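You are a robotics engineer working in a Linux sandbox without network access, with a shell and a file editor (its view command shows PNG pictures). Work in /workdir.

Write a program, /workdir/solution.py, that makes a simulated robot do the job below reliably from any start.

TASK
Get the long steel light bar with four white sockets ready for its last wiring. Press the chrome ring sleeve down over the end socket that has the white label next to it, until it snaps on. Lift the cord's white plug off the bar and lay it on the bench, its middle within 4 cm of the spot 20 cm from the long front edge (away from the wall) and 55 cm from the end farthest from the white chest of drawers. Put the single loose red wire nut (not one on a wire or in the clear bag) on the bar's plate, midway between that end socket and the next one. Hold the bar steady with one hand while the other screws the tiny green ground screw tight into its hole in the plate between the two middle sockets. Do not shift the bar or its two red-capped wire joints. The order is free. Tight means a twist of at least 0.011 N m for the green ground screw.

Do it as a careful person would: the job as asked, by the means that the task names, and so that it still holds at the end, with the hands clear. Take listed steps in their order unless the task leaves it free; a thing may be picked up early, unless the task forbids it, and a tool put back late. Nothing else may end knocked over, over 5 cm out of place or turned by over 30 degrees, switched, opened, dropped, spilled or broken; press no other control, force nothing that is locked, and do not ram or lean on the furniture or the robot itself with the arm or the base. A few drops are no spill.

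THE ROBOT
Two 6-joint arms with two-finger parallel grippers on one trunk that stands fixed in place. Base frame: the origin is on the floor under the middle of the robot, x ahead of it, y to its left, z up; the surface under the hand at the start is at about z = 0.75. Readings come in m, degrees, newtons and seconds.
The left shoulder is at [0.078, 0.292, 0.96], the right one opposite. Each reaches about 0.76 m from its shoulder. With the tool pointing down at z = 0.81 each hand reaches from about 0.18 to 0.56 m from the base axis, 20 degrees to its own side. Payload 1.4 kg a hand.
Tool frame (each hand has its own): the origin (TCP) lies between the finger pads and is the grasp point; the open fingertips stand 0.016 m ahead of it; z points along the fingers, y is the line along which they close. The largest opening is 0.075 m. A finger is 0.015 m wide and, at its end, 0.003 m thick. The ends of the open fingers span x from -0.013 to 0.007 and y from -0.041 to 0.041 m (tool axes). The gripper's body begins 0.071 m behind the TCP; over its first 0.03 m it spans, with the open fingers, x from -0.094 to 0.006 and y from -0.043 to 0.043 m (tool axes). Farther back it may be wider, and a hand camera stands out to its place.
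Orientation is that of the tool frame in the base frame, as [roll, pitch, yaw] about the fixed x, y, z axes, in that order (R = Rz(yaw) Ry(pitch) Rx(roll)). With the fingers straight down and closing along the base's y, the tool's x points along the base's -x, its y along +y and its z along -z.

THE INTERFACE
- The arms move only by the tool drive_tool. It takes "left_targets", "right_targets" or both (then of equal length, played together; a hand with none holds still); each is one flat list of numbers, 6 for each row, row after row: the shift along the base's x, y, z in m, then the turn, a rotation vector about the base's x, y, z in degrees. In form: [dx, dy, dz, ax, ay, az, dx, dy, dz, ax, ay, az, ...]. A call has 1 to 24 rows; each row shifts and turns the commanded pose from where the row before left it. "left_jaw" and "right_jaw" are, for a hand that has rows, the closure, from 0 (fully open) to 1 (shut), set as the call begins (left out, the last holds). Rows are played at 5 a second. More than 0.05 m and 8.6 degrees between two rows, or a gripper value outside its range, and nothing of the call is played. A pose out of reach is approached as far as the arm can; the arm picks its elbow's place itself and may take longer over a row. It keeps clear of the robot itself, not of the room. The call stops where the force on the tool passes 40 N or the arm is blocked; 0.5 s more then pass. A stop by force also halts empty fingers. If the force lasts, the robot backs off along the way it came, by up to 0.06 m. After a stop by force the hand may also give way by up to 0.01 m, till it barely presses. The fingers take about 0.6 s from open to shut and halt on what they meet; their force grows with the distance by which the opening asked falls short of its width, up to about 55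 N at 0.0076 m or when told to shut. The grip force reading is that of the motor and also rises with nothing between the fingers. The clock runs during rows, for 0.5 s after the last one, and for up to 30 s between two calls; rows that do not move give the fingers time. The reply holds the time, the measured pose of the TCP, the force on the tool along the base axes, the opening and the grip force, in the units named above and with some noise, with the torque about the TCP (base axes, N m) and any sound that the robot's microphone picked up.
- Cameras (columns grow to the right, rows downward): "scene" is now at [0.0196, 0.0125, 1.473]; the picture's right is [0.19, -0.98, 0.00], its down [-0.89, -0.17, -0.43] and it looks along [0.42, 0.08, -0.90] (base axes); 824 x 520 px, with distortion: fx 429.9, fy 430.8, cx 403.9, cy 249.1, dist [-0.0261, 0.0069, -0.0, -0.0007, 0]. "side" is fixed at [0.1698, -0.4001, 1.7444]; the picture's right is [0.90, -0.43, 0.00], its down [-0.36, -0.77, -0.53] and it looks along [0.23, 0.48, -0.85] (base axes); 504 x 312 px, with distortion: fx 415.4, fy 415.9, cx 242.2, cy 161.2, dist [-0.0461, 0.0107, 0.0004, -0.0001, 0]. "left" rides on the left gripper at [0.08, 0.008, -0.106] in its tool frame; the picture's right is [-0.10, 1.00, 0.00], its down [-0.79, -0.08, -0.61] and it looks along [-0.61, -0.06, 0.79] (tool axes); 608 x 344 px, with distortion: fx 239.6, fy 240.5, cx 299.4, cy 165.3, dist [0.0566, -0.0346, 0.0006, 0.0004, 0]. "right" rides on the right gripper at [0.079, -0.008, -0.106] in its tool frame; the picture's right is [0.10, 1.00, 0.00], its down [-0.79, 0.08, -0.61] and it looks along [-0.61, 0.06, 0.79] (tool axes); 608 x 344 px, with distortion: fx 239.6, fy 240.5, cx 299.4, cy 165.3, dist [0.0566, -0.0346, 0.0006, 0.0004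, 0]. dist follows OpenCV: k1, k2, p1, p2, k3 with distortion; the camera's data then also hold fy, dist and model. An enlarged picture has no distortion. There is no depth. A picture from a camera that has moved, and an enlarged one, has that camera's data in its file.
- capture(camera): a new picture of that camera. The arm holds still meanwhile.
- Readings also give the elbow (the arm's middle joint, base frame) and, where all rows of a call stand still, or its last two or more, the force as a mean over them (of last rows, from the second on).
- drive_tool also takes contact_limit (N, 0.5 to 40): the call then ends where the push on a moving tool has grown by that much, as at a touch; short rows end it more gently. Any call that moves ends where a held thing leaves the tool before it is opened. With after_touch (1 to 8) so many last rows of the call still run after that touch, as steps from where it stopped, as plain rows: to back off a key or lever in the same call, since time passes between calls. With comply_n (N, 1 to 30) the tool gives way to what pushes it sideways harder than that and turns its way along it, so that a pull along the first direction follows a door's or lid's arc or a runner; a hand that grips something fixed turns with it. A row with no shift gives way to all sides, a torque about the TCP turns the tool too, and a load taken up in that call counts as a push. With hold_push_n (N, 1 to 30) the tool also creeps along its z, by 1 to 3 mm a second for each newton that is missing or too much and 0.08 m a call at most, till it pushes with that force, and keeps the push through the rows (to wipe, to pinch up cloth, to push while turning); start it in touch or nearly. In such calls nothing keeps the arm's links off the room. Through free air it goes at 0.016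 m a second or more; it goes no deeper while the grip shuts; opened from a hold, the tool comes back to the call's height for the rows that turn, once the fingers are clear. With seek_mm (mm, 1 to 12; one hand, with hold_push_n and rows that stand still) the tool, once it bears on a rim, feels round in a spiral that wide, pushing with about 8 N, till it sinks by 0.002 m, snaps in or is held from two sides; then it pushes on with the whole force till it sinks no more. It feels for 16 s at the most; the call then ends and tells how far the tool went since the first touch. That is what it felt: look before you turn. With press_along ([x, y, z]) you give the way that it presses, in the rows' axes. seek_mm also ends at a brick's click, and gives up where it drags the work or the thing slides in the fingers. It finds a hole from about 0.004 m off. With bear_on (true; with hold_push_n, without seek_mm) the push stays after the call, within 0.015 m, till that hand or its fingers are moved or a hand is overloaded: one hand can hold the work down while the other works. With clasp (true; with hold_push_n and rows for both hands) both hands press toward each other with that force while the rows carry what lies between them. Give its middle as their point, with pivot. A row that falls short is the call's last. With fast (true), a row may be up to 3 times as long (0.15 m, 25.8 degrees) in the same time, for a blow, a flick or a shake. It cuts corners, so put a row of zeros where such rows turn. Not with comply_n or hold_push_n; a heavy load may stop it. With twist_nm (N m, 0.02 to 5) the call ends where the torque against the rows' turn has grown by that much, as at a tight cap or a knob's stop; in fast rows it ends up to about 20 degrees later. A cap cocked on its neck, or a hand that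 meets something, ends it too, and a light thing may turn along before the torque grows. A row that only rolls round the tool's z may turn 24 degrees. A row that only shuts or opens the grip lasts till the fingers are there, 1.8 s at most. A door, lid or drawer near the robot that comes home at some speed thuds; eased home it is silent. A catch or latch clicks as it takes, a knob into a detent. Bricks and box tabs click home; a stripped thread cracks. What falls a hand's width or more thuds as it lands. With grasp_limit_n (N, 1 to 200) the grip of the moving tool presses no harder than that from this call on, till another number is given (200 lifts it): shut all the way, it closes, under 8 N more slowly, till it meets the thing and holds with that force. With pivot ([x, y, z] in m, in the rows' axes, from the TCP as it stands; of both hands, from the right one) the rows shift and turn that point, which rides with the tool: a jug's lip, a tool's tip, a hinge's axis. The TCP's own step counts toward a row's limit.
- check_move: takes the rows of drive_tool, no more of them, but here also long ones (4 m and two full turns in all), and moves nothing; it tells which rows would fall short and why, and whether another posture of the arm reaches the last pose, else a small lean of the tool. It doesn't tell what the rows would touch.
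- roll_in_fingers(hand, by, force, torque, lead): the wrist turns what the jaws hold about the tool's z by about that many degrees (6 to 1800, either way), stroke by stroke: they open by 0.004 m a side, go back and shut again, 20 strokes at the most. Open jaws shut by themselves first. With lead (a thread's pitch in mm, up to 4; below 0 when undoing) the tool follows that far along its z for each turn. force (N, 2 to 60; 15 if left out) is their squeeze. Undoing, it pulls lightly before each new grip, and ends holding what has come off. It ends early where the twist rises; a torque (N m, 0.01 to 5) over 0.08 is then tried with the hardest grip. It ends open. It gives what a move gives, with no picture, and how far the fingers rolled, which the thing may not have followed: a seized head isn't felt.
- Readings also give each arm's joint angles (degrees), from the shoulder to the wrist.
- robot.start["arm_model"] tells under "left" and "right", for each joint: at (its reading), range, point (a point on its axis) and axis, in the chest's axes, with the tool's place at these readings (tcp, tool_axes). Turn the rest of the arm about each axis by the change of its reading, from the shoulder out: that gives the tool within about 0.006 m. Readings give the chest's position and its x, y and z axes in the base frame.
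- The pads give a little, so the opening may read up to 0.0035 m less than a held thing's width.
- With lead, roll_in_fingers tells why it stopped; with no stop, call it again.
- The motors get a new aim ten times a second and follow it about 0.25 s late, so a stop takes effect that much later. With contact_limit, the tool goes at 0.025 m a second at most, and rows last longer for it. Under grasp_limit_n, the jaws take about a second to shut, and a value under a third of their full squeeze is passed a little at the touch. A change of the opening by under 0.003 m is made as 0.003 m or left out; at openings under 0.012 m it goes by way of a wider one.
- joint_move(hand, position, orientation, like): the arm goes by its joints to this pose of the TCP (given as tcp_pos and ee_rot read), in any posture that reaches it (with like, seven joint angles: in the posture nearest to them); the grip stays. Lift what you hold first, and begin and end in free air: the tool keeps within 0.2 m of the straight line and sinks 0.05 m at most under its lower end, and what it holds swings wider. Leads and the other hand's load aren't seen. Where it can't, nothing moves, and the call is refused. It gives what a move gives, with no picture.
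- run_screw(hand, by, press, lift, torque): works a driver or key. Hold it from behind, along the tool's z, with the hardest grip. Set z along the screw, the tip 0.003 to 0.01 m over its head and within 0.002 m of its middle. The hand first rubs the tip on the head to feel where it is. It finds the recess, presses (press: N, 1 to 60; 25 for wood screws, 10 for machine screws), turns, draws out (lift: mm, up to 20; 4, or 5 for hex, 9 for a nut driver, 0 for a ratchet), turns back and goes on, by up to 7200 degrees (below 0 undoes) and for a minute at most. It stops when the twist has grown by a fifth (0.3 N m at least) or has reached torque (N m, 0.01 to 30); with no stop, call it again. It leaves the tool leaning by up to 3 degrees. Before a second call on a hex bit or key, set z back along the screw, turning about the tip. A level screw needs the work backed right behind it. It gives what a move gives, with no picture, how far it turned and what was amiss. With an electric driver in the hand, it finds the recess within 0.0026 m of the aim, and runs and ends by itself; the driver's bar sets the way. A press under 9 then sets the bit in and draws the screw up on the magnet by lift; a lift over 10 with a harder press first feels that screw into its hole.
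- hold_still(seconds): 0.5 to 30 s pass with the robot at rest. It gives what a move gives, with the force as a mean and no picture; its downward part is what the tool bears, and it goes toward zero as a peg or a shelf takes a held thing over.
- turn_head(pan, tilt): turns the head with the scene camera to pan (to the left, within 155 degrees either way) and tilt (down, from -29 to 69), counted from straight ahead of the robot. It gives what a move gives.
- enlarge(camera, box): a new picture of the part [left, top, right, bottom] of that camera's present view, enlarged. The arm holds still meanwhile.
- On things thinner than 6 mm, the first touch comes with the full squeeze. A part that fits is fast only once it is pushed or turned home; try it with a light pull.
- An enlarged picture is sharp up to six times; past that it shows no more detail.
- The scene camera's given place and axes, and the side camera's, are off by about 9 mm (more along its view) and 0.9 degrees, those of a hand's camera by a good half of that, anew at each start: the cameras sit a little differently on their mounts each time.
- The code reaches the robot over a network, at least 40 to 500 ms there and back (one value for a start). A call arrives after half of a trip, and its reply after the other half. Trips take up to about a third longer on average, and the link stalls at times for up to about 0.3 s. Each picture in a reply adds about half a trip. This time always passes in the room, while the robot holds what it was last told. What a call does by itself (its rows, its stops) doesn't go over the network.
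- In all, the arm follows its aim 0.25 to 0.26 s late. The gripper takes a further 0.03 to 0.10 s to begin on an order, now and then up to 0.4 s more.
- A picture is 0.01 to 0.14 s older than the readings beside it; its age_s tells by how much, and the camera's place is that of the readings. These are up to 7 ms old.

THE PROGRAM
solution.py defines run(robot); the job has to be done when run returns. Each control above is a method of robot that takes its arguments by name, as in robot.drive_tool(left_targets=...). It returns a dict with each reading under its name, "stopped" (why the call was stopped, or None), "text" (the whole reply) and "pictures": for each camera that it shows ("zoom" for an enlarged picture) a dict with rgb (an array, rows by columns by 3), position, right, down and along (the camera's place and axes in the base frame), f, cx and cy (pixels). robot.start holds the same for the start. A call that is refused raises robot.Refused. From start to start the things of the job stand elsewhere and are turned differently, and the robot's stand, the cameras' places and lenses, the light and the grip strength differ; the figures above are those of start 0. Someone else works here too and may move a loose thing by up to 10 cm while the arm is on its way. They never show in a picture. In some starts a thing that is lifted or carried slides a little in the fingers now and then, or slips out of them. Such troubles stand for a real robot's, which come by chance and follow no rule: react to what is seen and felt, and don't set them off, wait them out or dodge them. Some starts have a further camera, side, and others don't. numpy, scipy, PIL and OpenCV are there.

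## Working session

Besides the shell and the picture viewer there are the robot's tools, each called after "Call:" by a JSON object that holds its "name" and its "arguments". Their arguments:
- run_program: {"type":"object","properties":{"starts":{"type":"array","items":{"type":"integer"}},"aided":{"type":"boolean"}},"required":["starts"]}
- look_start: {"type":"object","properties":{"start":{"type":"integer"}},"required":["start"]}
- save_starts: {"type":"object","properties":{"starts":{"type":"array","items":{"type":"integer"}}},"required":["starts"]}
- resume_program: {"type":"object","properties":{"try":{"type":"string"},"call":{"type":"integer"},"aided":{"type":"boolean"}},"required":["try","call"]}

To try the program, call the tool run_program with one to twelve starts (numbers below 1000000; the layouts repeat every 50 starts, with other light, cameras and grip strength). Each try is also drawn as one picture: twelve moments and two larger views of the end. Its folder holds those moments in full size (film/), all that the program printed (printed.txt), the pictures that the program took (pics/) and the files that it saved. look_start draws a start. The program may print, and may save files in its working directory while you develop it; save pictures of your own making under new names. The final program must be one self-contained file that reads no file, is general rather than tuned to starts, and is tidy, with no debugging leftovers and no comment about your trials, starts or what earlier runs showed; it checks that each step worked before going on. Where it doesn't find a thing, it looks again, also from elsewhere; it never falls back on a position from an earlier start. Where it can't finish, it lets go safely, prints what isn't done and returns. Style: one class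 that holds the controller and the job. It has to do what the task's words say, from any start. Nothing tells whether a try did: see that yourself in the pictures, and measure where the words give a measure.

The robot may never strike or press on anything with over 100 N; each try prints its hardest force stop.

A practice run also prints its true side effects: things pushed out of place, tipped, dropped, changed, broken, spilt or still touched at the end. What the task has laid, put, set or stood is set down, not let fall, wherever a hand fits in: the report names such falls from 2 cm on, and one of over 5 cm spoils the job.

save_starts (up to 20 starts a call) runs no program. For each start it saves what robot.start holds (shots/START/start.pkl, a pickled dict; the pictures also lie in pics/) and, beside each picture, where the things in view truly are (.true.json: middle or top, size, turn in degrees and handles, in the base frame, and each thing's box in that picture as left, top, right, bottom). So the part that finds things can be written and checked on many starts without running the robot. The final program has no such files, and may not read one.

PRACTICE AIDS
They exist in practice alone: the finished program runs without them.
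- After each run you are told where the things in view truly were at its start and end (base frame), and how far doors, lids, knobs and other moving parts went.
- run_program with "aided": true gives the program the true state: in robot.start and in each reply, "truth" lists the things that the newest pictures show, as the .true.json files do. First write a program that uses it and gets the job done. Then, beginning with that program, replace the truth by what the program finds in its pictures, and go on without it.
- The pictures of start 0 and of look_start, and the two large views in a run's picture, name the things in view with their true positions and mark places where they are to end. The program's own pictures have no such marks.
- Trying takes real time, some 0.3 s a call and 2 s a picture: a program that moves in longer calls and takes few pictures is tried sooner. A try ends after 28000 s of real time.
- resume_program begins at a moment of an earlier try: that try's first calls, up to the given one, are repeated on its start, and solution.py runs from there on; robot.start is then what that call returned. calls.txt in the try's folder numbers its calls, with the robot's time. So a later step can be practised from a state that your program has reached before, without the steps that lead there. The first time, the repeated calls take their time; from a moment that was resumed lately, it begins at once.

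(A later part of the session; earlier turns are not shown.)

```bash
cd /workdir; sed -n 800,1180p job.py
```

```text
        """A pose near this one that clears all on the bench and keeps the wrist away from the lamp at its back."""
        tip = tip_of(pose)
        if self.bar is not None:
            tip = tip - max(0, self.on_bar(tip)[1] + 0.01) * level(self.bearing(arm, tip))
        lean = np.degrees(np.arcsin(pose[:3, 2] @ level(self.bearing(arm, tip))))
        least = np.clip(max(150 * (size((tip - arm.points[0])[:2]) - 0.36), lean), 0, 25)
        return self.in_reach(arm, tool_at(tip, yaw_of(pose)), max(0, CLEAR - tip[2]), least)

    def rise(self, arm, by):
        """Steers the fingertips straight up, out of touch."""
        start = self.tip(arm)
        for _ in range(16):
            way = self.tip(arm) - start
            if way[2] > by:
                return
            self.play(arm, [np.r_[np.clip(-0.5 * way[:2], -2 * MM, 2 * MM), 4 * MM, 0, 0, 0] / 4] * 4 + [STILL])
        raise Failed(f"the {arm.name} hand doesn't come free")

    def withdraw(self, arm, height=0.062):
        """Takes the fingertips up to about this height over the bench, drawing the wrist back on the way."""
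        if self.tip(arm)[2] < BENCH + min(0.035, height - 0.012):
            self.rise(arm, 5 * MM)
        start = self.pose(arm)
        rise = BENCH + height - tip_of(start)[2]
        for _ in range(3):
            if self.tip(arm)[2] < BENCH + height - 0.008:
                self.move(arm, self.in_reach(arm, start, rise, 120 * rise), step=0.008)

    def travel(self, arm, goal, width=None):
        """Takes the hand up, across and down to the goal."""
        if size((tip_of(goal) - self.tip(arm))[:2]) > 0.02 or abs(wrap(yaw_of(goal) - yaw_of(self.pose(arm)))) > 15:
            self.withdraw(arm)
            if self.tip(arm)[2] < CLEAR - 0.015:
                self.swing(arm, self.overhead(arm, self.pose(arm)))
            if tip_of(goal)[2] < CLEAR - 0.015:
                self.swing(arm, self.overhead(arm, goal), width=width)
        self.swing(arm, goal, width=width)

    def park(self, arm, aside=0.44):
        """Takes a hand up and to its own side, out of the head's view of the work."""
        tip = np.array([0.3, aside * np.sign(arm.points[0, 1]), BENCH + 0.2])
        if size(tip - self.tip(arm)) > 0.04:
            self.travel(arm, self.in_reach(arm, tool_at(tip, self.bearing(arm, tip))))

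    def nudge(self, arm, height):
        """Shifts the hand's aim slowly up or down; the joints' friction swallows the first few millimetres."""
        count = int(np.clip(abs(height) / (0.7 * MM), 4, 10))
        self.play(arm, [np.r_[height / count * UP, 0, 0, 0]] * count + [STILL] * 2)

    def lower(self, arm, point, target, pace, tolerance):
        """Steers a point that rides with the tool slowly down to the target or to a touch; gives its miss then."""
        miss = put(self.pose(arm), point) - target
        slack, mark, sank = 12 * MM, miss[2], True
        for _ in range(50):
            if miss[2] < pace / 2 or slack < 0 or self.read(arm, "ft_force")[2] > 6:
                break
            free = miss[2] > 2.5 * MM
            steer = np.clip(-0.5 * miss[:2], -2 * MM, 2 * MM) * (free or sank)
            down = np.clip(0.35 * miss[2], pace, 3 * MM) * (not free or size(miss[:2]) < tolerance + 0.15 * miss[2])
            if self.play(arm, [np.r_[steer, -down, 0, 0, 0] / 4] * 4 + [STILL])["stopped"]:
                break
            before, miss = miss, put(self.pose(arm), point) - target
            sank, slack = miss[2] < before[2] - 0.2 * MM, slack - down
            if miss[2] < mark - 0.7 * MM:
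                slack, mark = 7 * MM + pace, miss[2]
        return miss

    def touch_down(self, arm):
        """Lowers the hand till it rests on something; gives its pose at the touch."""
        poses = [self.pose(arm)]
        for _ in range(10):
            self.nudge(arm, -5 * MM)
            poses.append(self.pose(arm))
            if len(poses) > 2 and tip_of(poses[-3])[2] - tip_of(poses[-1])[2] < 1.3 * MM:
                self.nudge(arm, 5 * MM)
                return poses[-3]
        raise Failed(f"the {arm.name} hand finds nothing to rest on")

    def grip(self, arm, force, narrowest, widest):
        """Shuts the fingers on something of about the expected width."""
        self.play(arm, [STILL] * 7, 0, grasp_limit_n=force)
        width = float(self.read(arm, "width"))
        if not narrowest < width < widest:
            raise Slipped(f"the {arm.name} hand's grip has missed")
        arm.holds = width

    def release(self, arm, width):
        arm.holds = 0.0
        self.play(arm, [STILL] * 4, min(width, OPEN))

    def let_go(self, arm):
        """Sets down whatever the hand holds, opens it a little and draws it back."""
        with suppress(Failed):
            if arm.holds and self.tip(arm)[2] > BENCH + 0.015:
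                depth = self.tip(arm)[2] - BENCH - 3 * MM
                self.move(arm, rigid(-depth * UP) @ self.pose(arm), step=0.004, contact_limit=5)
        self.release(arm, float(self.read(arm, "width")) + (0.014 if arm.holds else 0.004))
        with suppress(Failed):
            self.withdraw(arm)

    # ------------------------------------------------------------ the cameras

    def look(self, arm, at=None, zoom=1.0):
        """A picture from a hand, enlarged round a point if one is given."""
        if at is None:
            view = make_view(self.call("capture", camera=arm.name)["pictures"][arm.name])
        else:
            whole = arm.whole
            whole.pose = self.pose(arm) @ arm.mount
            view = self.enlarged(arm.name, whole, at, zoom)
        view.pose = self.pose(arm) @ arm.mount
        hidden = np.zeros(view.hidden.shape, np.uint8)
        for hull in gripper_hulls(float(self.read(arm, "width"))):
            corners = cv2.convexHull(project(view, put(self.pose(arm), hull)).astype(np.int32))
            cv2.fillConvexPoly(hidden, corners, 1)
        view.hidden = cv2.dilate(hidden, np.ones((5, 5))) > 0
        return view

    def enlarged(self, camera, whole, at, zoom):
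        frame = np.array(whole.rgb.shape[1::-1])
        corner = np.clip(project(whole, at) - frame / zoom / 2, 0, frame - frame / zoom)
        box = np.r_[corner, corner + frame / zoom].round().astype(int).tolist()
        return make_view(self.call("enlarge", camera=camera, box=box)["pictures"]["zoom"])

    def plain_ground_poses(self, arm):
        """Some unlike poses over the bar from which the fingertips show against bright bench, the best first."""
        grey = self.overview.rgb.astype(np.float32).mean(2)
        patch = np.array([(x, y) for x in range(-20, 21, 2) for y in range(-20, 21, 2)])
        eye, options, chosen = Record(**vars(arm.whole)), [], []
        for x, lean, swivel in product(np.arange(-0.2, 0.26, 0.025), (15, 22, 29, 36), (1, 0.5, 0)):
            tip = put(self.bar, [x, 0, 0.11])
            bearing = self.bearing(arm, tip)
            pose = tool_at(tip - 0.02 * level(bearing), swivel * bearing, lean, bearing)
            eye.pose = pose @ arm.mount
            ground = on_level(eye, project(eye, put(pose, PAD_CORNERS))[:, None] + patch, BENCH)
            shade = sample(grey, project(self.overview, ground))
            merit = shade.min() / (shade.mean() + 20) - 0.002 * abs(bearing) - 0.003 * lean
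            options.append(Record(pose=pose, merit=merit, ground=ground.mean(1), beyond=rigid(0.015 * level(bearing))))
        for option in sorted(options, key=lambda option: -option.merit):
            unlike = all(size(option.ground - other.ground) > 0.025 for other in chosen)
            if len(chosen) < 8 and unlike and self.reachable(arm, option.beyond @ option.pose):
                chosen.append(option)
        return [option.pose for option in chosen]

    def calibrate(self, arm):
        """Finds where the camera truly sits from the open fingers' corners, and then where the hand is."""
        sights = [None, None]
        for pose in self.plain_ground_poses(arm):
            self.travel(arm, pose, OPEN)
            view = self.look(arm, put(self.pose(arm), PAD_CORNERS.mean(0)), 2.6)
            view.pose = arm.lens
            for k, guess in enumerate(project(view, PAD_CORNERS)):
                pixel = pad_corner(view, guess, 1 - 2 * k)
                if pixel is not None:
                    sights[k] = rays(view, pixel) / size(rays(view, pixel))
            if any(sight is None for sight in sights):
                continue
            normal = np.cross(*sights) / size(np.cross(*sights))
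            turn = spin(np.cross(normal, normal * [1, 0, 1]))
            across = [np.eye(3) - np.outer(turn @ sight, turn @ sight) for sight in sights]
            place = np.linalg.solve(sum(across), sum(a @ corner for a, corner in zip(across, PAD_CORNERS)))
            if abs(normal[1]) < 0.04 and size(place - arm.lens[:3, 3]) < 0.035:
                arm.mount = rigid(place, turn @ arm.lens[:3, :3])
                arm.calibrated = self.locate(arm).located
                if arm.calibrated:
                    return
        raise Failed(f"the {arm.name} hand's camera can't be calibrated")

    def locate(self, arm, view=None):
        """Learns the arm's errors from how the bar lies in the hand's picture; gives the picture."""
        view = view or self.look(arm)
        angles, pose = self.angles(arm), self.pose(arm)
        travel = np.abs(angles - arm.errors[:6] - arm.seen_at)
        drift = np.r_[np.radians(0.1) + 0.012 * travel, np.full(3, 0.3 * MM + 0.002 * travel[:4].max())]
        doubt = arm.doubt + np.diag(drift ** 2)
        jacobian = np.c_[forward(arm, angles)[1], np.eye(6, 3)]
        spread = np.linalg.cholesky(jacobian @ doubt @ jacobian.T)
        outline = bar_outline(self.bar, view)
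        for wider, count in ((1, 40000 if size(spread[:3]) > 0.012 else 6000), (2, 60000)):
            result = fit(view, outline, pose[:3, 3], wider * spread, self.random, count)
            if result.matched >= 50 and result.share > 0.42:
                break
        else:
            view.located = False
            return view
        truly = np.linalg.inv(result.motion) @ pose
        gain = doubt @ jacobian.T @ np.linalg.inv(jacobian @ doubt @ jacobian.T)
        for _ in range(3):
            arm.errors = arm.errors + gain @ difference(truly, self.pose(arm))
        arm.doubt = np.linalg.inv(np.linalg.inv(doubt) + 0.2 * jacobian.T @ result.information @ jacobian)
        arm.seen_at = self.angles(arm) - arm.errors[:6]
        view.pose, view.located = self.pose(arm) @ arm.mount, True
        return view

    def head_view(self, at, zoom):
        """A picture from the head as it looks at the work, enlarged round a point and set right by the bar."""
        view = self.enlarged("scene", self.head, at, zoom)
        view.pose = self.head.pose
        for wider in (1, 4) if self.bar is not None else ():
            spread = wider * np.diag([3, 3, 0, 0, 0, 8]) * MM
            best = best_fit(view, bar_outline, [self.bar], spread, self.random, 4000 * wider, 1)
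            if best.matched > 100 and best.share > 0.5:
                if size(best.twist[:3]) > 8 * MM:  # More than the head's play: the bar itself has been moved.
                    self.bar = best.pose
                view.pose = self.bar @ np.linalg.inv(best.pose) @ view.pose
                break
        return view

    def turn_head(self, pan, tilt):
        self.call("turn_head", pan=pan, tilt=tilt)
        return make_view(self.call("capture", camera="scene")["pictures"]["scene"])

    # ------------------------------------------------------------ finding things

    def find_the_bar(self):
        """Finds the bar, which from then on is the frame for the head's camera and both hands."""
        for pan, tilt, aside in ((0, 62, 0.44), (0, 52, 0.5), (20, 58, 0.5), (-20, 58, 0.5)):
            for arm in (self.left, self.right):
                self.park(arm, aside)
            self.gaze, self.head = dict(pan=pan, tilt=tilt), self.turn_head(pan, tilt)
            rough = find_bar(self.head, self.random)
            self.overview = self.head_view(rough[:3, 3], 2.2)
            best = fit_bar(self.overview, [rough], 2.5 * MM, self.random, 8000)
            if best.matched > 300 and best.share > 0.55:
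                self.bar = rigid([*best.pose[:2, 3], BENCH], about_z(heading(best.pose[:3, 0])))
                self.head.pose = self.overview.pose = self.bar @ np.linalg.inv(best.pose) @ self.overview.pose
                return True
        raise Failed("the light bar isn't to be seen")

    def find_the_spot(self):
        """Measures the plug's spot from the bench's edges, which show to either side of the robot."""
        views, spread = [self.head], np.diag([12, 12, 8, 15, 15, 15]) * MM
        for aside in (0.44, 0.25):
            for arm, pan in ((self.left, 50), (self.right, -50)):
                self.park(arm, aside)
                view = self.turn_head(pan, 54)
                best = best_fit(view, bar_outline, [self.bar], spread, self.random, 30000, 1)
                if best.matched > 120:
                    view.pose = self.bar @ np.linalg.inv(best.pose) @ view.pose
                    views.append(view)
            self.call("turn_head", **self.gaze)
            self.spot = find_spot(views)
            if self.spot is not None:
                return
        raise Failed("the bench's edges aren't to be seen")

    def find_nut(self, view, near, reach, _):
        """The pose of the loose wire nut, or None. Those on wires and in the bag lie in pairs."""
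        favour = 0.04
        if reach < 0.05:
            favour = 0.2 if self.nut.pose[2, 2] > 0.7 else -0.2
        nuts = find_nuts(view, favour)

        def merit(nut):
            paired = any(0 < size(nut.pose[:3, 3] - other.pose[:3, 3]) < 0.035 for other in nuts)
            return nut.share + 0.2 * nut.upright - 0.3 * paired

        free = [nut for nut in nuts if size(nut.pose[:3, 3] - near) < reach
                and size((nut.pose[:3, 3] - self.right.points[0])[:2]) < 0.66
                and all(size(nut.pose[:3, 3] - other) > 0.014 for other in self.other_nuts)]
        loose = max(free, key=merit, default=None)
        if loose is None or not self.other_nuts and merit(loose) < 0.8:
            return None
        self.other_nuts = self.other_nuts or [nut.pose[:3, 3] for nut in nuts if nut is not loose]
        return loose.pose

    def seek(self, thing):
        """Looks for a thing with the head and then, from several sides, with its hand."""
        arm, known = thing.arm, thing.pose is not None
        near = (thing.pose if known else self.bar)[:3, 3]
        self.park(arm)
        for zoom, reach in ((4, 0.14), (2.2, 0.4), (1.4, 0.55))[0 if known else 1:]:
            found = thing.find(self.head_view(near, zoom), near, reach, self.random)
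            if found is not None:
                thing.pose = found
                return
        for aside in (0, -0.1, 0.1):
            bearing = self.bearing(arm, near) + 200 * aside
            tip = near + aside * level(bearing + 90) - 0.05 * level(bearing)
            self.travel(arm, self.overhead(arm, tool_at(tip, self.bearing(arm, tip))), OPEN)
            found = thing.find(self.locate(arm), near, 0.25, self.random)
            if found is not None:
                thing.pose = found
                return
        raise Failed(f"the {thing.name} isn't to be seen")

    def close_in(self, thing, grasp, width, heights, least=0):
        """Brings the open fingers down to the last of these heights over their grasp, following the thing."""
        arm = thing.arm
        for _ in range(6):
            self.travel(arm, self.in_reach(arm, grasp(thing.pose), heights[0], least), width)
            for height in heights[1:]:
                self.locate(arm)
                place = thing.pose[:3, 3]
                seen = thing.find(self.look(arm, place, thing.zoom), place, 0.04, self.random)
                if seen is None:
                    self.seek(thing)
                    break
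                thing.pose = seen
                if size((seen[:3, 3] - place)[:2]) > 0.012:
                    break
                goal = self.in_reach(arm, grasp(seen), height)
                if size(difference(goal, self.pose(arm))[:3]) > 0.03:
                    self.move(arm, rigid(4 * MM * UP) @ goal, step=0.01)
                self.settle(arm, goal, 1.2 * MM, 1.5 * MM + 0.1 * height)
            else:
                return
        raise Failed(f"the hand can't get at the {thing.name}")

    def on_bar(self, point):
        return put(np.linalg.inv(self.bar), point)

    # ------------------------------------------------------------ the plug

    def draw_through(self, along):
        """Draws the plug by its cord along the plate, from this place to beyond the leads that arch over it."""
        arm, yaw = self.left, heading(self.bar[:3, 0])
        grip_at = -38 * MM if along > 0.05 else min(along - 0.145, -0.135)
        cord = put(self.bar, [grip_at, -0.033, PLATE])
        self.travel(arm, self.in_reach(arm, tool_at(cord, yaw), 0.06), 0.02)
        for height in (0.028, 0.012, 1.5 * MM):
            self.locate(arm)
            seen = find_cord(self.look(arm, cord, 2.5), self.bar, grip_at)
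            if seen is None and height > 0.02:
                raise Slipped("the cord isn't to be seen on the plate")
            cord = cord if seen is None else seen
            self.settle(arm, self.in_reach(arm, tool_at(cord, yaw), height), 1.3 * MM, 1.5 * MM + 0.1 * height)
        self.grip(arm, 20, 2.5 * MM, 9 * MM)
        end = grip_at - (along - PAST_THE_LEADS) - 5 * MM
        for x, z in ((grip_at - 4 * MM, 0.015), (grip_at - 0.025, 0.016), (end, 0.016), (end, 0.005)):
            if x >= end:
                goal = self.in_reach(arm, tool_at(put(self.bar, [x, -0.038, z]), yaw))
                if self.move(arm, goal, step=0.006)["stopped"]:
                    raise Failed("the plug is caught")
        self.release(arm, 0.02)

    def carry_plug(self):
        """Lifts the plug, carries it low over the cord and lays it on its spot."""
        arm = self.left

        def grasp(plug):
            yaw = heading(plug[:3, 0])
            yaw += 180 * (abs(wrap(yaw - self.bearing(arm, plug[:3, 3]))) > 105)
            away = self.on_bar(plug[:3, 3])[1] > -0.06
            return tool_at(plug[:3, 3] - 3.5 * MM * UP, yaw, 5 * away, yaw + 90)

        self.close_in(self.plug, grasp, 0.032, (0.06, 0.02, 0))
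        self.grip(arm, 25, 0.017, 0.028)
        start, middle = self.pose(arm), self.plug.pose[:3, 3]
        turn = np.radians(wrap(self.bearing(arm, self.spot) - 80 - yaw_of(start)))
        way = self.spot + PLUG_MIDDLE * UP - middle
        for share, height in ((0, 0.032), (0.1, 0.032), (0.5, 0.032), (1, 0.025), (1, 0.004)):
            goal = motion(np.r_[share * way, 0, 0, share * turn], middle) @ start
            self.move(arm, self.in_reach(arm, goal, height), step=0.008)
        self.locate(arm)
        self.lower(arm, TIP * UP, tip_of(goal) - MM * UP, 2 * MM, 5 * MM)
        self.release(arm, 0.042)
        self.plug.pose = rigid(self.spot + PLUG_MIDDLE * UP)

    def lay_plug(self):
        """One round of work on the plug; tells whether it was found lying on its spot."""
        if self.spot is None:
            self.find_the_spot()
        self.ready(self.left)
        if self.plug.pose is None:
            self.seek(self.plug)  # The wide look is too coarse to tell which way round the plug lies.
        self.seek(self.plug)
        middle = self.plug.pose[:3, 3]
        if size((middle - self.spot)[:2]) < 0.022:
            return True
        along, across, _ = self.on_bar(middle)
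        if along > PAST_THE_LEADS + 0.014 and abs(across) < 0.06:
            self.draw_through(along)
            self.plug.pose = self.bar @ rigid([PAST_THE_LEADS, -0.02, PLUG_MIDDLE], about_z(45))
        else:
            self.carry_plug()
        return False

    # ------------------------------------------------------------ the ground screw

    def hold_bar(self):
```

```bash
cd /workdir; sed -n 1180,1563p job.py
```

```text
    def hold_bar(self):
        """Takes the bar's front flange in the right hand."""
        arm = self.right
        grasp = tool_at(put(self.bar, FLANGE), heading(self.bar[:3, 0]))
        self.travel(arm, self.in_reach(arm, grasp, 0.07), 0.016)
        self.locate(arm)
        self.move(arm, self.in_reach(arm, grasp, 0.024), step=0.01)
        for height in (0.011, 0.003):
            self.locate(arm)
            self.settle(arm, self.in_reach(arm, grasp, height), MM, 1.5 * MM)
        self.grip(arm, 25, 0.5 * MM, 5 * MM)

    def measure_screw(self, guess, normal=None, tilts=(0,)):
        """The pose of the screw's top, or None. It lies at one of these tilts from the guess.

        With a normal, it is taken to lie on that plane through the guess.
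        """
        view = self.look(self.left, guess[:3, 3], 8)
        turns = [guess[:3, :3] @ about_z(yaw) @ spin([0, np.radians(tilt), 0])
                 for tilt in tilts for yaw in range(0, 360 if tilt % 180 else 60, 20)]
        top, eye = fit_screw(view, guess[:3, 3], turns, 0.1 if any(tilts) else 0.015, self.random), view.pose[:3, 3]
        if top is not None and normal is not None:
            top[:3, 3] = eye + (top[:3, 3] - eye) * ((guess[:3, 3] - eye) @ normal) / ((top[:3, 3] - eye) @ normal)
        return top

    def pinch_pose(self, place, yaw, point=PINCH):
        """The left hand's pose for the screw, with a point that rides with it at this place."""
        pose = self.in_reach(self.left, tool_at(place, yaw, SCREW_LEAN))
        return rigid(place - put(pose, point)) @ pose

    def measure_head(self, normal=None):
        """Looks at the screw as it rests between the open fingers; gives the place for the pinch."""
        top = self.measure_screw(self.screw.pose, normal)
        if top is None:
            raise Slipped("the screw isn't between the fingers")
        self.screw.pose[:3, 3] = top[:3, 3]
        return np.r_[put(top, SCREW_HEAD)[:2], top[2, 3] - screw_height(self.screw.pose) + SCREW_JUT]

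    def screw_in_hand(self, held, normal):
        """The pose of the screw's top in the tool's frame, given that it has moved on a plane if at all."""
        pose = self.pose(self.left)
        top = self.measure_screw(pose @ held, normal, (0, 20))
        held = held if top is None else np.linalg.inv(pose) @ top
        return rigid(put(held, SCREW_HEAD) * [0, -1, 0]) @ held

    def approach_screw(self):
        """Brings the open fingers just over the screw; if it lies on its side, so that they close across it."""
        def grasp(screw):
            return self.pinch_pose(screw[:3, 3] - (SCREW_HEIGHT - SCREW_JUT) * UP, yaw)

        self.seek(self.screw)
        yaw = self.bearing(self.left, self.screw.pose[:3, 3])
        self.close_in(self.screw, grasp, 0.016, (0.04, 0.02, 0.009))
        top = self.measure_screw(self.screw.pose, tilts=SCREW_RESTS)
        if top is None:
            raise Slipped("the screw can't be made out")
        if 30 < tilt_of(top) < 150:
            across = heading(-top[:3, 2])
            yaw = across + 180 * (abs(wrap(across - yaw)) > 100)
            self.close_in(self.screw, grasp, 0.016, (0.04, 0.02, 0.009))
        if tilt_of(top) > 30:
            self.screw.pose[:3, :3] = top[:3, :3]

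    def pick_screw(self):
        """Takes the screw by its head, the fingertips just off the ground; gives its top's pose in the tool's frame."""
        arm = self.left
        self.lower(arm, PINCH, self.measure_head() - MM * UP, 1.5 * MM, 1.5 * MM)
        floor = put(self.touch_down(arm), PINCH)[2]
        self.screw.pose[2, 3] = floor + screw_height(self.screw.pose)
        for _ in range(16):
            target = self.measure_head(UP)
            miss = put(self.pose(arm), PINCH) - target
            if -0.9 * MM < miss[2] < 0.6 * MM and size(miss[:2]) < 1.6 * MM:
                self.grip(arm, 30, 5 * MM, 9.5 * MM)
                if put(self.pose(arm), PINCH)[2] > floor + 0.4 * MM:
                    return self.screw_in_hand(np.linalg.inv(self.pose(arm)) @ self.screw.pose, UP)
                self.release(arm, 0.016)
                continue
            if miss[2] < 0.6 * MM or size(miss[:2]) > 1.2 * MM + 0.3 * miss[2]:
                self.rise(arm, 2 * MM - min(miss[2], MM))
            self.lower(arm, PINCH, target, 0.7 * MM, 0.7 * MM)
            self.nudge(arm, 2 * MM)
        raise Failed("the fingers don't come to rest at the screw's head")

    def stand_screw(self, held):
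        """Sets a tilted screw down on the free bench: upright, or else so that the next grip can turn it up."""
        arm, yaw = self.left, -20
        place = np.r_[arm.points[0, :2], BENCH] + 0.25 * level(15)  # Here the hand can lean far either way.
        pose = tool_at(place, yaw, SCREW_LEAN)
        axis = (pose @ held)[:3, 2] - 0.1 * level(yaw) * (tilt_of(pose @ held) > 150)
        if axis @ level(yaw) > 0.3:
            turn = np.radians(-70) * UP
        else:
            turn = np.radians(min(tilt_of(pose @ held), 63)) * np.cross(axis, UP) / size(axis[:2])
        pose = motion(np.r_[0, 0, 0, turn], place) @ pose
        self.travel(arm, self.in_reach(arm, pose, 0.035))
        self.settle(arm, self.in_reach(arm, pose, 0.012), 3 * MM, 3 * MM)
        self.touch_down(arm)
        self.nudge(arm, 5 * MM)
        self.release(arm, 0.02)
        self.screw.pose = rigid(put(self.pose(arm), held[:3, 3]))

    def turn_screw(self, point, yaw, **options):
        """Turns the left hand about the upright through a point that rides with it, to this yaw on the bar."""
        pose = self.pose(self.left)
        turn = wrap(yaw + heading(self.bar[:3, 0]) - yaw_of(pose))
        angles = np.radians(np.linspace(0, turn, int(abs(turn) / 5) + 2)[1:])
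        goals = [motion(np.r_[0, 0, 0, 0, 0, angle], put(pose, point)) @ pose for angle in angles]
        return self.move(self.left, *goals, step=0.02, rest=2, **options)

    def thread_holds(self):
        """Pulls the screw lightly and straight up: a thread that has caught keeps the hand down."""
        arm, start = self.left, self.tip(self.left)[2]
        pose, jacobian = forward(arm, self.angles(arm))
        one_newton = np.r_[UP, np.cross(pose[:3, :3] @ PINCH, UP)]
        give = jacobian @ (jacobian.T @ one_newton / JOINT_STIFFNESS)
        for _ in range(7):
            self.play(arm, [give / 6] * 6 + [STILL] * 2)
            if self.tip(arm)[2] > start + 3 * MM:
                return False
            if self.read(arm, "ft_force")[2] < -4.2:
                break
        self.play(arm, [-give / 3] * 10 + [STILL] * 2)
        return True

    def set_on_hole(self, point, offset):
        """Stands the screw's tip on the plate so that it covers the hole as the hand's camera sees it."""
        arm, hole = self.left, put(self.bar, GROUND_HOLE) + offset

        def sighted(height):
            """The point at this height over the plate that lies in line with the hole."""
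            sight = put(self.pose(arm), arm.mount[:3, 3]) - hole
            return hole + height * sight / sight[2]

        for tries in range(5):
            if tries:
                self.rise(arm, 4 * MM)
            for height in (3.5 * MM, 0.8 * MM):
                self.locate(arm)
                self.lower(arm, point, sighted(self.plate_error) + height * UP, 0.6 * MM, 0.5 * MM)
            self.touch_down(arm)
            self.locate(arm)
            place = put(self.pose(arm), point)
            self.plate_error = np.clip(place[2] - hole[2], -3 * MM, 3 * MM)
            if size((place - sighted(self.plate_error))[:2]) < 1.8 * MM:
                return

    def start_screw(self, held):
        """Brings the screw to its hole and turns it there till the thread catches."""
        arm, hole, yaw = self.left, put(self.bar, GROUND_HOLE), heading(self.bar[:3, 0]) + STROKE[0]
        point, side = put(held, -SCREW_HEIGHT * UP), np.sign(self.on_bar(self.tip(arm))[1])
        self.withdraw(arm, 0.034)
        self.swing(arm, self.pinch_pose(put(self.bar, [GROUND_HOLE[0], side * 0.06, 0.032]), yaw - 25, point))
        self.withdraw(arm, 0.036)
        self.swing(arm, self.pinch_pose(hole + 0.028 * UP, yaw, point))
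        self.screw.pose = rigid(hole + 5 * MM * UP)
        self.locate(arm)
        self.move(arm, self.pinch_pose(hole + 0.016 * UP, yaw, point), step=0.006)
        for forth, aside in ((0, 0), (0, 0), (1.5, 0), (-1.5, 0), (0, 1.5), (0, -1.5)):
            held = self.screw_in_hand(held, level(yaw))
            if tilt_of(self.pinch_pose(hole, yaw) @ held) > 10:
                self.stand_screw(held)
                raise Slipped("the screw has tilted in the fingers")
            point = put(held, -SCREW_HEIGHT * UP)
            self.settle(arm, self.pinch_pose(hole + 0.009 * UP, yaw, point), 1.5 * MM, 2.5 * MM)
            self.set_on_hole(point, about_z(yaw) @ [forth, aside, 0] * MM)
            self.turn_screw(point, STROKE[1])
            if self.thread_holds():
                self.screw.pose = rigid(put(self.pose(arm), held[:3, 3]))
                return
            self.rise(arm, 5 * MM)
            self.turn_screw(point, STROKE[0])
        raise Failed("the screw's thread doesn't catch")

    def twist_screw(self, head, yaw):
        """Grips the screw's head and turns it to this yaw on the bar; tells whether its twist stopped the hand."""
        self.grip(self.left, 30, 5 * MM, 9.5 * MM)
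        point = put(np.linalg.inv(self.pose(self.left)), head) * [1, 0, 1]
        return "torque" in (self.turn_screw(point, yaw, twist_nm=0.1)["stopped"] or "")

    def tighten_screw(self):
        """Turns the screw stroke by stroke till it stops the hand, and stops it again in a fresh grip."""
        arm, misses = self.left, 0
        for _ in range(30):
            self.nudge(arm, 5 * MM)
            self.release(arm, 0.016)
            self.nudge(arm, 9 * MM)
            self.turn_screw(PINCH, STROKE[0])
            head = self.measure_head()
            self.lower(arm, PINCH, head + 2 * MM * UP, 1.5 * MM, 0.8 * MM)
            self.nudge(arm, -3 * MM)
            try:
                if self.twist_screw(head, STROKE[1]):
                    self.release(arm, 0.016)
                    if self.twist_screw(head, yaw_of(self.pose(arm)) - heading(self.bar[:3, 0]) - 19):
                        self.release(arm, 0.016)
                        return
            except Slipped:
                misses += 1
                if misses == 4:
                    raise
        raise Failed("the screw doesn't come tight")

    def screw_in(self):
        """One round of work on the screw: stands it up, or starts it in its hole if need be and tightens it."""
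        arm, hole = self.left, put(self.bar, GROUND_HOLE)
        self.approach_screw()
        held = self.pick_screw()
        if tilt_of(self.screw.pose) > 30:
            self.stand_screw(held)
            return False
        if size(self.screw.pose[:3, 3] - hole) > 0.012 or not self.thread_holds():
            self.start_screw(held)
        self.tighten_screw()
        self.rise(arm, 4 * MM)
        top = self.measure_screw(self.screw.pose)
        self.withdraw(arm)
        return top is not None and size(top[:3, 3] - hole) < 0.012

    def drive_screw(self):
        """Holds the bar with the right hand for as long as the left one works on the screw."""
        for arm in (self.left, self.right):
            self.ready(arm)
        self.hold_bar()
        trouble = self.attempt(self.screw_in, 6, self.left)
        if trouble:
            raise Failed(trouble)
        self.let_go(self.right)
        return True

    # ------------------------------------------------------------ the sleeve

    def measure_sleeve(self, view, *guesses):
        """The sleeve's pose near one of these guesses, or None."""
        best = best_fit(view, sleeve_outline, guesses, np.diag([3, 3, 3, 60, 60, 0]) * MM, self.random, 6000, 1.5)
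        return best.pose if best.matched > 50 and best.share > 0.45 else None

    def sleeve_on_socket(self):
        """Looks at the end socket from above; gives the pose of the sleeve if it sits round it, or None."""
        arm, seat = self.right, put(self.bar, SLEEVE_SEAT)
        above = self.in_reach(arm, tool_at(seat + 0.06 * UP, self.bearing(arm, seat), 10))
        if size(tip_of(above) - self.tip(arm)) > 0.02:
            self.travel(arm, above, OPEN)
        self.locate(arm)
        seen = self.measure_sleeve(self.look(arm, seat, 2), *(rigid(seat + height * UP) for height in (0, 0.008, 0.016)))
        return seen if seen is not None and size((seen[:3, 3] - seat)[:2]) < 9 * MM else None

    def sleeve_grasp(self, sleeve):
        """The right hand's pose round the sleeve, with a lean that also reaches over the socket."""
        tip, above = sleeve[:3, 3] + 7 * MM * UP, put(self.bar, [SOCKETS[3], 0, SOCKET_TOP + 0.02])
        places = [(place, self.bearing(self.right, place)) for place in (tip, tip + 0.05 * UP, above)]
        return tool_at(tip, places[0][1], self.least_lean(self.right, places))

    def take_sleeve(self):
        """Shuts the fingers on the sleeve; gives its pose in the tool's frame."""
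        self.grip(self.right, 35, 0.044, 0.053)
        return np.linalg.inv(self.pose(self.right)) @ self.sleeve.pose

    def sleeve_in_hand(self, held):
        """The pose of the held sleeve in the tool's frame, as it is seen now."""
        self.locate(self.right)
        guess = self.pose(self.right) @ held
        seen = self.measure_sleeve(self.look(self.right, guess[:3, 3], 2), guess)
        return held if seen is None else np.linalg.inv(self.pose(self.right)) @ seen

    def fetch_sleeve(self):
        """Carries the sleeve from the bench and slips it over the socket; gives its pose in the tool's frame."""
        arm, top = self.right, put(self.bar, [SOCKETS[3], 0, SOCKET_TOP])
        self.seek(self.sleeve)
        self.close_in(self.sleeve, self.sleeve_grasp, OPEN, (0.06, 0.012, 0))
        held = self.take_sleeve()
        turn = about_z(self.bearing(arm, top) - yaw_of(self.pose(arm)))
        beside = top + 0.06 * level(heading(self.sleeve.pose[:3, 3] - top))

        def over(place, height):
            return self.in_reach(arm, rigid(place, turn) @ np.linalg.inv(held), height)

        self.move(arm, self.in_reach(arm, self.pose(arm), 0.025), over(beside, 0), step=0.008)
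        held = self.sleeve_in_hand(held)
        for place in (beside, (beside + top) / 2, top):
            self.settle(arm, over(place, 0.017), 5 * MM, 3 * MM)
        for _ in range(3):
            held = self.sleeve_in_hand(held)
            self.settle(arm, over(top, 0.007), 1.5 * MM, 2 * MM)
            self.locate(arm)
            if self.lower(arm, held[:3, 3], top - 0.01 * UP, 2 * MM, 2 * MM)[2] < 4 * MM:
                return held
            self.rise(arm, 0.012)
        raise Failed("the sleeve doesn't go over the socket")

    def press_sleeve(self):
        """Presses the sleeve down over the socket by the label; tells whether it has snapped on."""
        arm, seat = self.right, put(self.bar, SLEEVE_SEAT)
        self.ready(arm)
        loose = None if self.sleeve.pose is None else self.sleeve_on_socket()
        if loose is None:
            held = self.fetch_sleeve()
        else:
            self.sleeve.pose = loose
            self.settle(arm, self.sleeve_grasp(loose), 1.5 * MM, 2 * MM)
            held = self.take_sleeve()
        snapped = False
        for _ in range(45):
            miss = put(self.pose(arm), held[:3, 3]) - seat
            steer = np.clip(-0.5 * miss[:2], -MM, MM) * (miss[2] > 6 * MM)
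            reply = self.play(arm, [np.r_[steer, -2 * MM, 0, 0, 0] / 4] * 4 + [STILL])
            snapped = "snap" in reply["text"]
            if snapped or reply["stopped"] or miss[2] < -6 * MM:
                break
        snapped |= "snap" in self.play(arm, [np.r_[-MM * UP, 0, 0, 0]] * 8 + [STILL])["text"]
        self.play(arm, [np.r_[2 * MM * UP, 0, 0, 0]] * 7 + [STILL])
        self.release(arm, OPEN)
        self.withdraw(arm, 0.08)
        seen = self.sleeve_on_socket()
        return snapped and seen is not None and size(seen[:3, 3] - seat) < 4 * MM

    # ------------------------------------------------------------ the wire nut

    def place_nut(self):
        """One round of work on the wire nut; tells whether it was found on its spot."""
        arm, spot = self.right, put(self.bar, NUT_SPOT)
        self.ready(arm)
        self.seek(self.nut)
        if size((self.nut.pose[:3, 3] - spot)[:2]) < 0.015:
            return True

        def grasp(nut):
            yaw, upright = self.bearing(arm, nut[:3, 3]), nut[2, 2] > 0.7
            tip = np.r_[nut[:2, 3], BENCH + (0.009 if upright else 0.003)]
            lean = self.least_lean(arm, [(tip, yaw), (spot + 0.03 * UP, self.bearing(arm, spot))])
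            return tool_at(tip, yaw if upright else yaw + wrap(heading(nut[:3, 2]) - yaw, 180), lean)

        self.close_in(self.nut, grasp, 0.034, (0.06, 0.022, 0))
        self.grip(arm, 15, 6 * MM, 16 * MM)
        start, foot = self.pose(arm), np.r_[self.nut.pose[:2, 3], BENCH]
        turn = np.radians(wrap(self.bearing(arm, spot) - yaw_of(start)))
        for share, height in ((0, 0.03), (0.1, 0.026), (1, 0.025)):
            goal = motion(np.r_[share * (spot - foot), 0, 0, share * turn], foot) @ start
            self.move(arm, self.in_reach(arm, goal, height), step=0.008)
        self.nut.pose = rigid(spot + NUT_HEIGHT / 2 * UP)
        self.locate(arm)
        self.settle(arm, self.in_reach(arm, goal, 0.006), 1.5 * MM, 2 * MM)
        self.lower(arm, TIP * UP, tip_of(goal) - 0.5 * MM * UP, MM, 2 * MM)
        self.release(arm, 0.034)
        return False

    # ------------------------------------------------------------ the job

    def ready(self, arm):
        """Makes sure that this hand's camera is calibrated and that the other hand is out of its way."""
        self.park(self.right if arm is self.left else self.left)
        if not arm.calibrated:
            self.calibrate(arm)

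    def attempt(self, step, rounds, arm):
        """Repeats a hand's step till it finds its work done; gives the last trouble if it doesn't."""
        trouble = "it doesn't end up where it belongs"
        for _ in range(rounds):
            try:
                if step():
                    return None
            except (Failed, self.robot.Refused) as error:
                trouble = str(error)
                self.let_go(arm)
        return trouble

    def run(self):
        for task, step, rounds, arm in (("The light bar isn't found", self.find_the_bar, 1, self.left),
                                        ("The plug isn't laid on its spot", self.lay_plug, 7, self.left),
                                        ("The ground screw isn't screwed tight", self.drive_screw, 2, self.right),
                                        ("The sleeve isn't snapped on", self.press_sleeve, 4, self.right),
                                        ("The wire nut isn't on the plate", self.place_nut, 5, self.right)):
            trouble = self.attempt(step, rounds, arm)
            if trouble:
                print(f"{task}: {trouble}.")
            if self.bar is None:
                print("Nothing of the job is done.")
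                return
        for arm in (self.left, self.right):
            self.attempt(lambda: self.park(arm) or True, 1, arm)


def run(robot):
    Job(robot).run()
```

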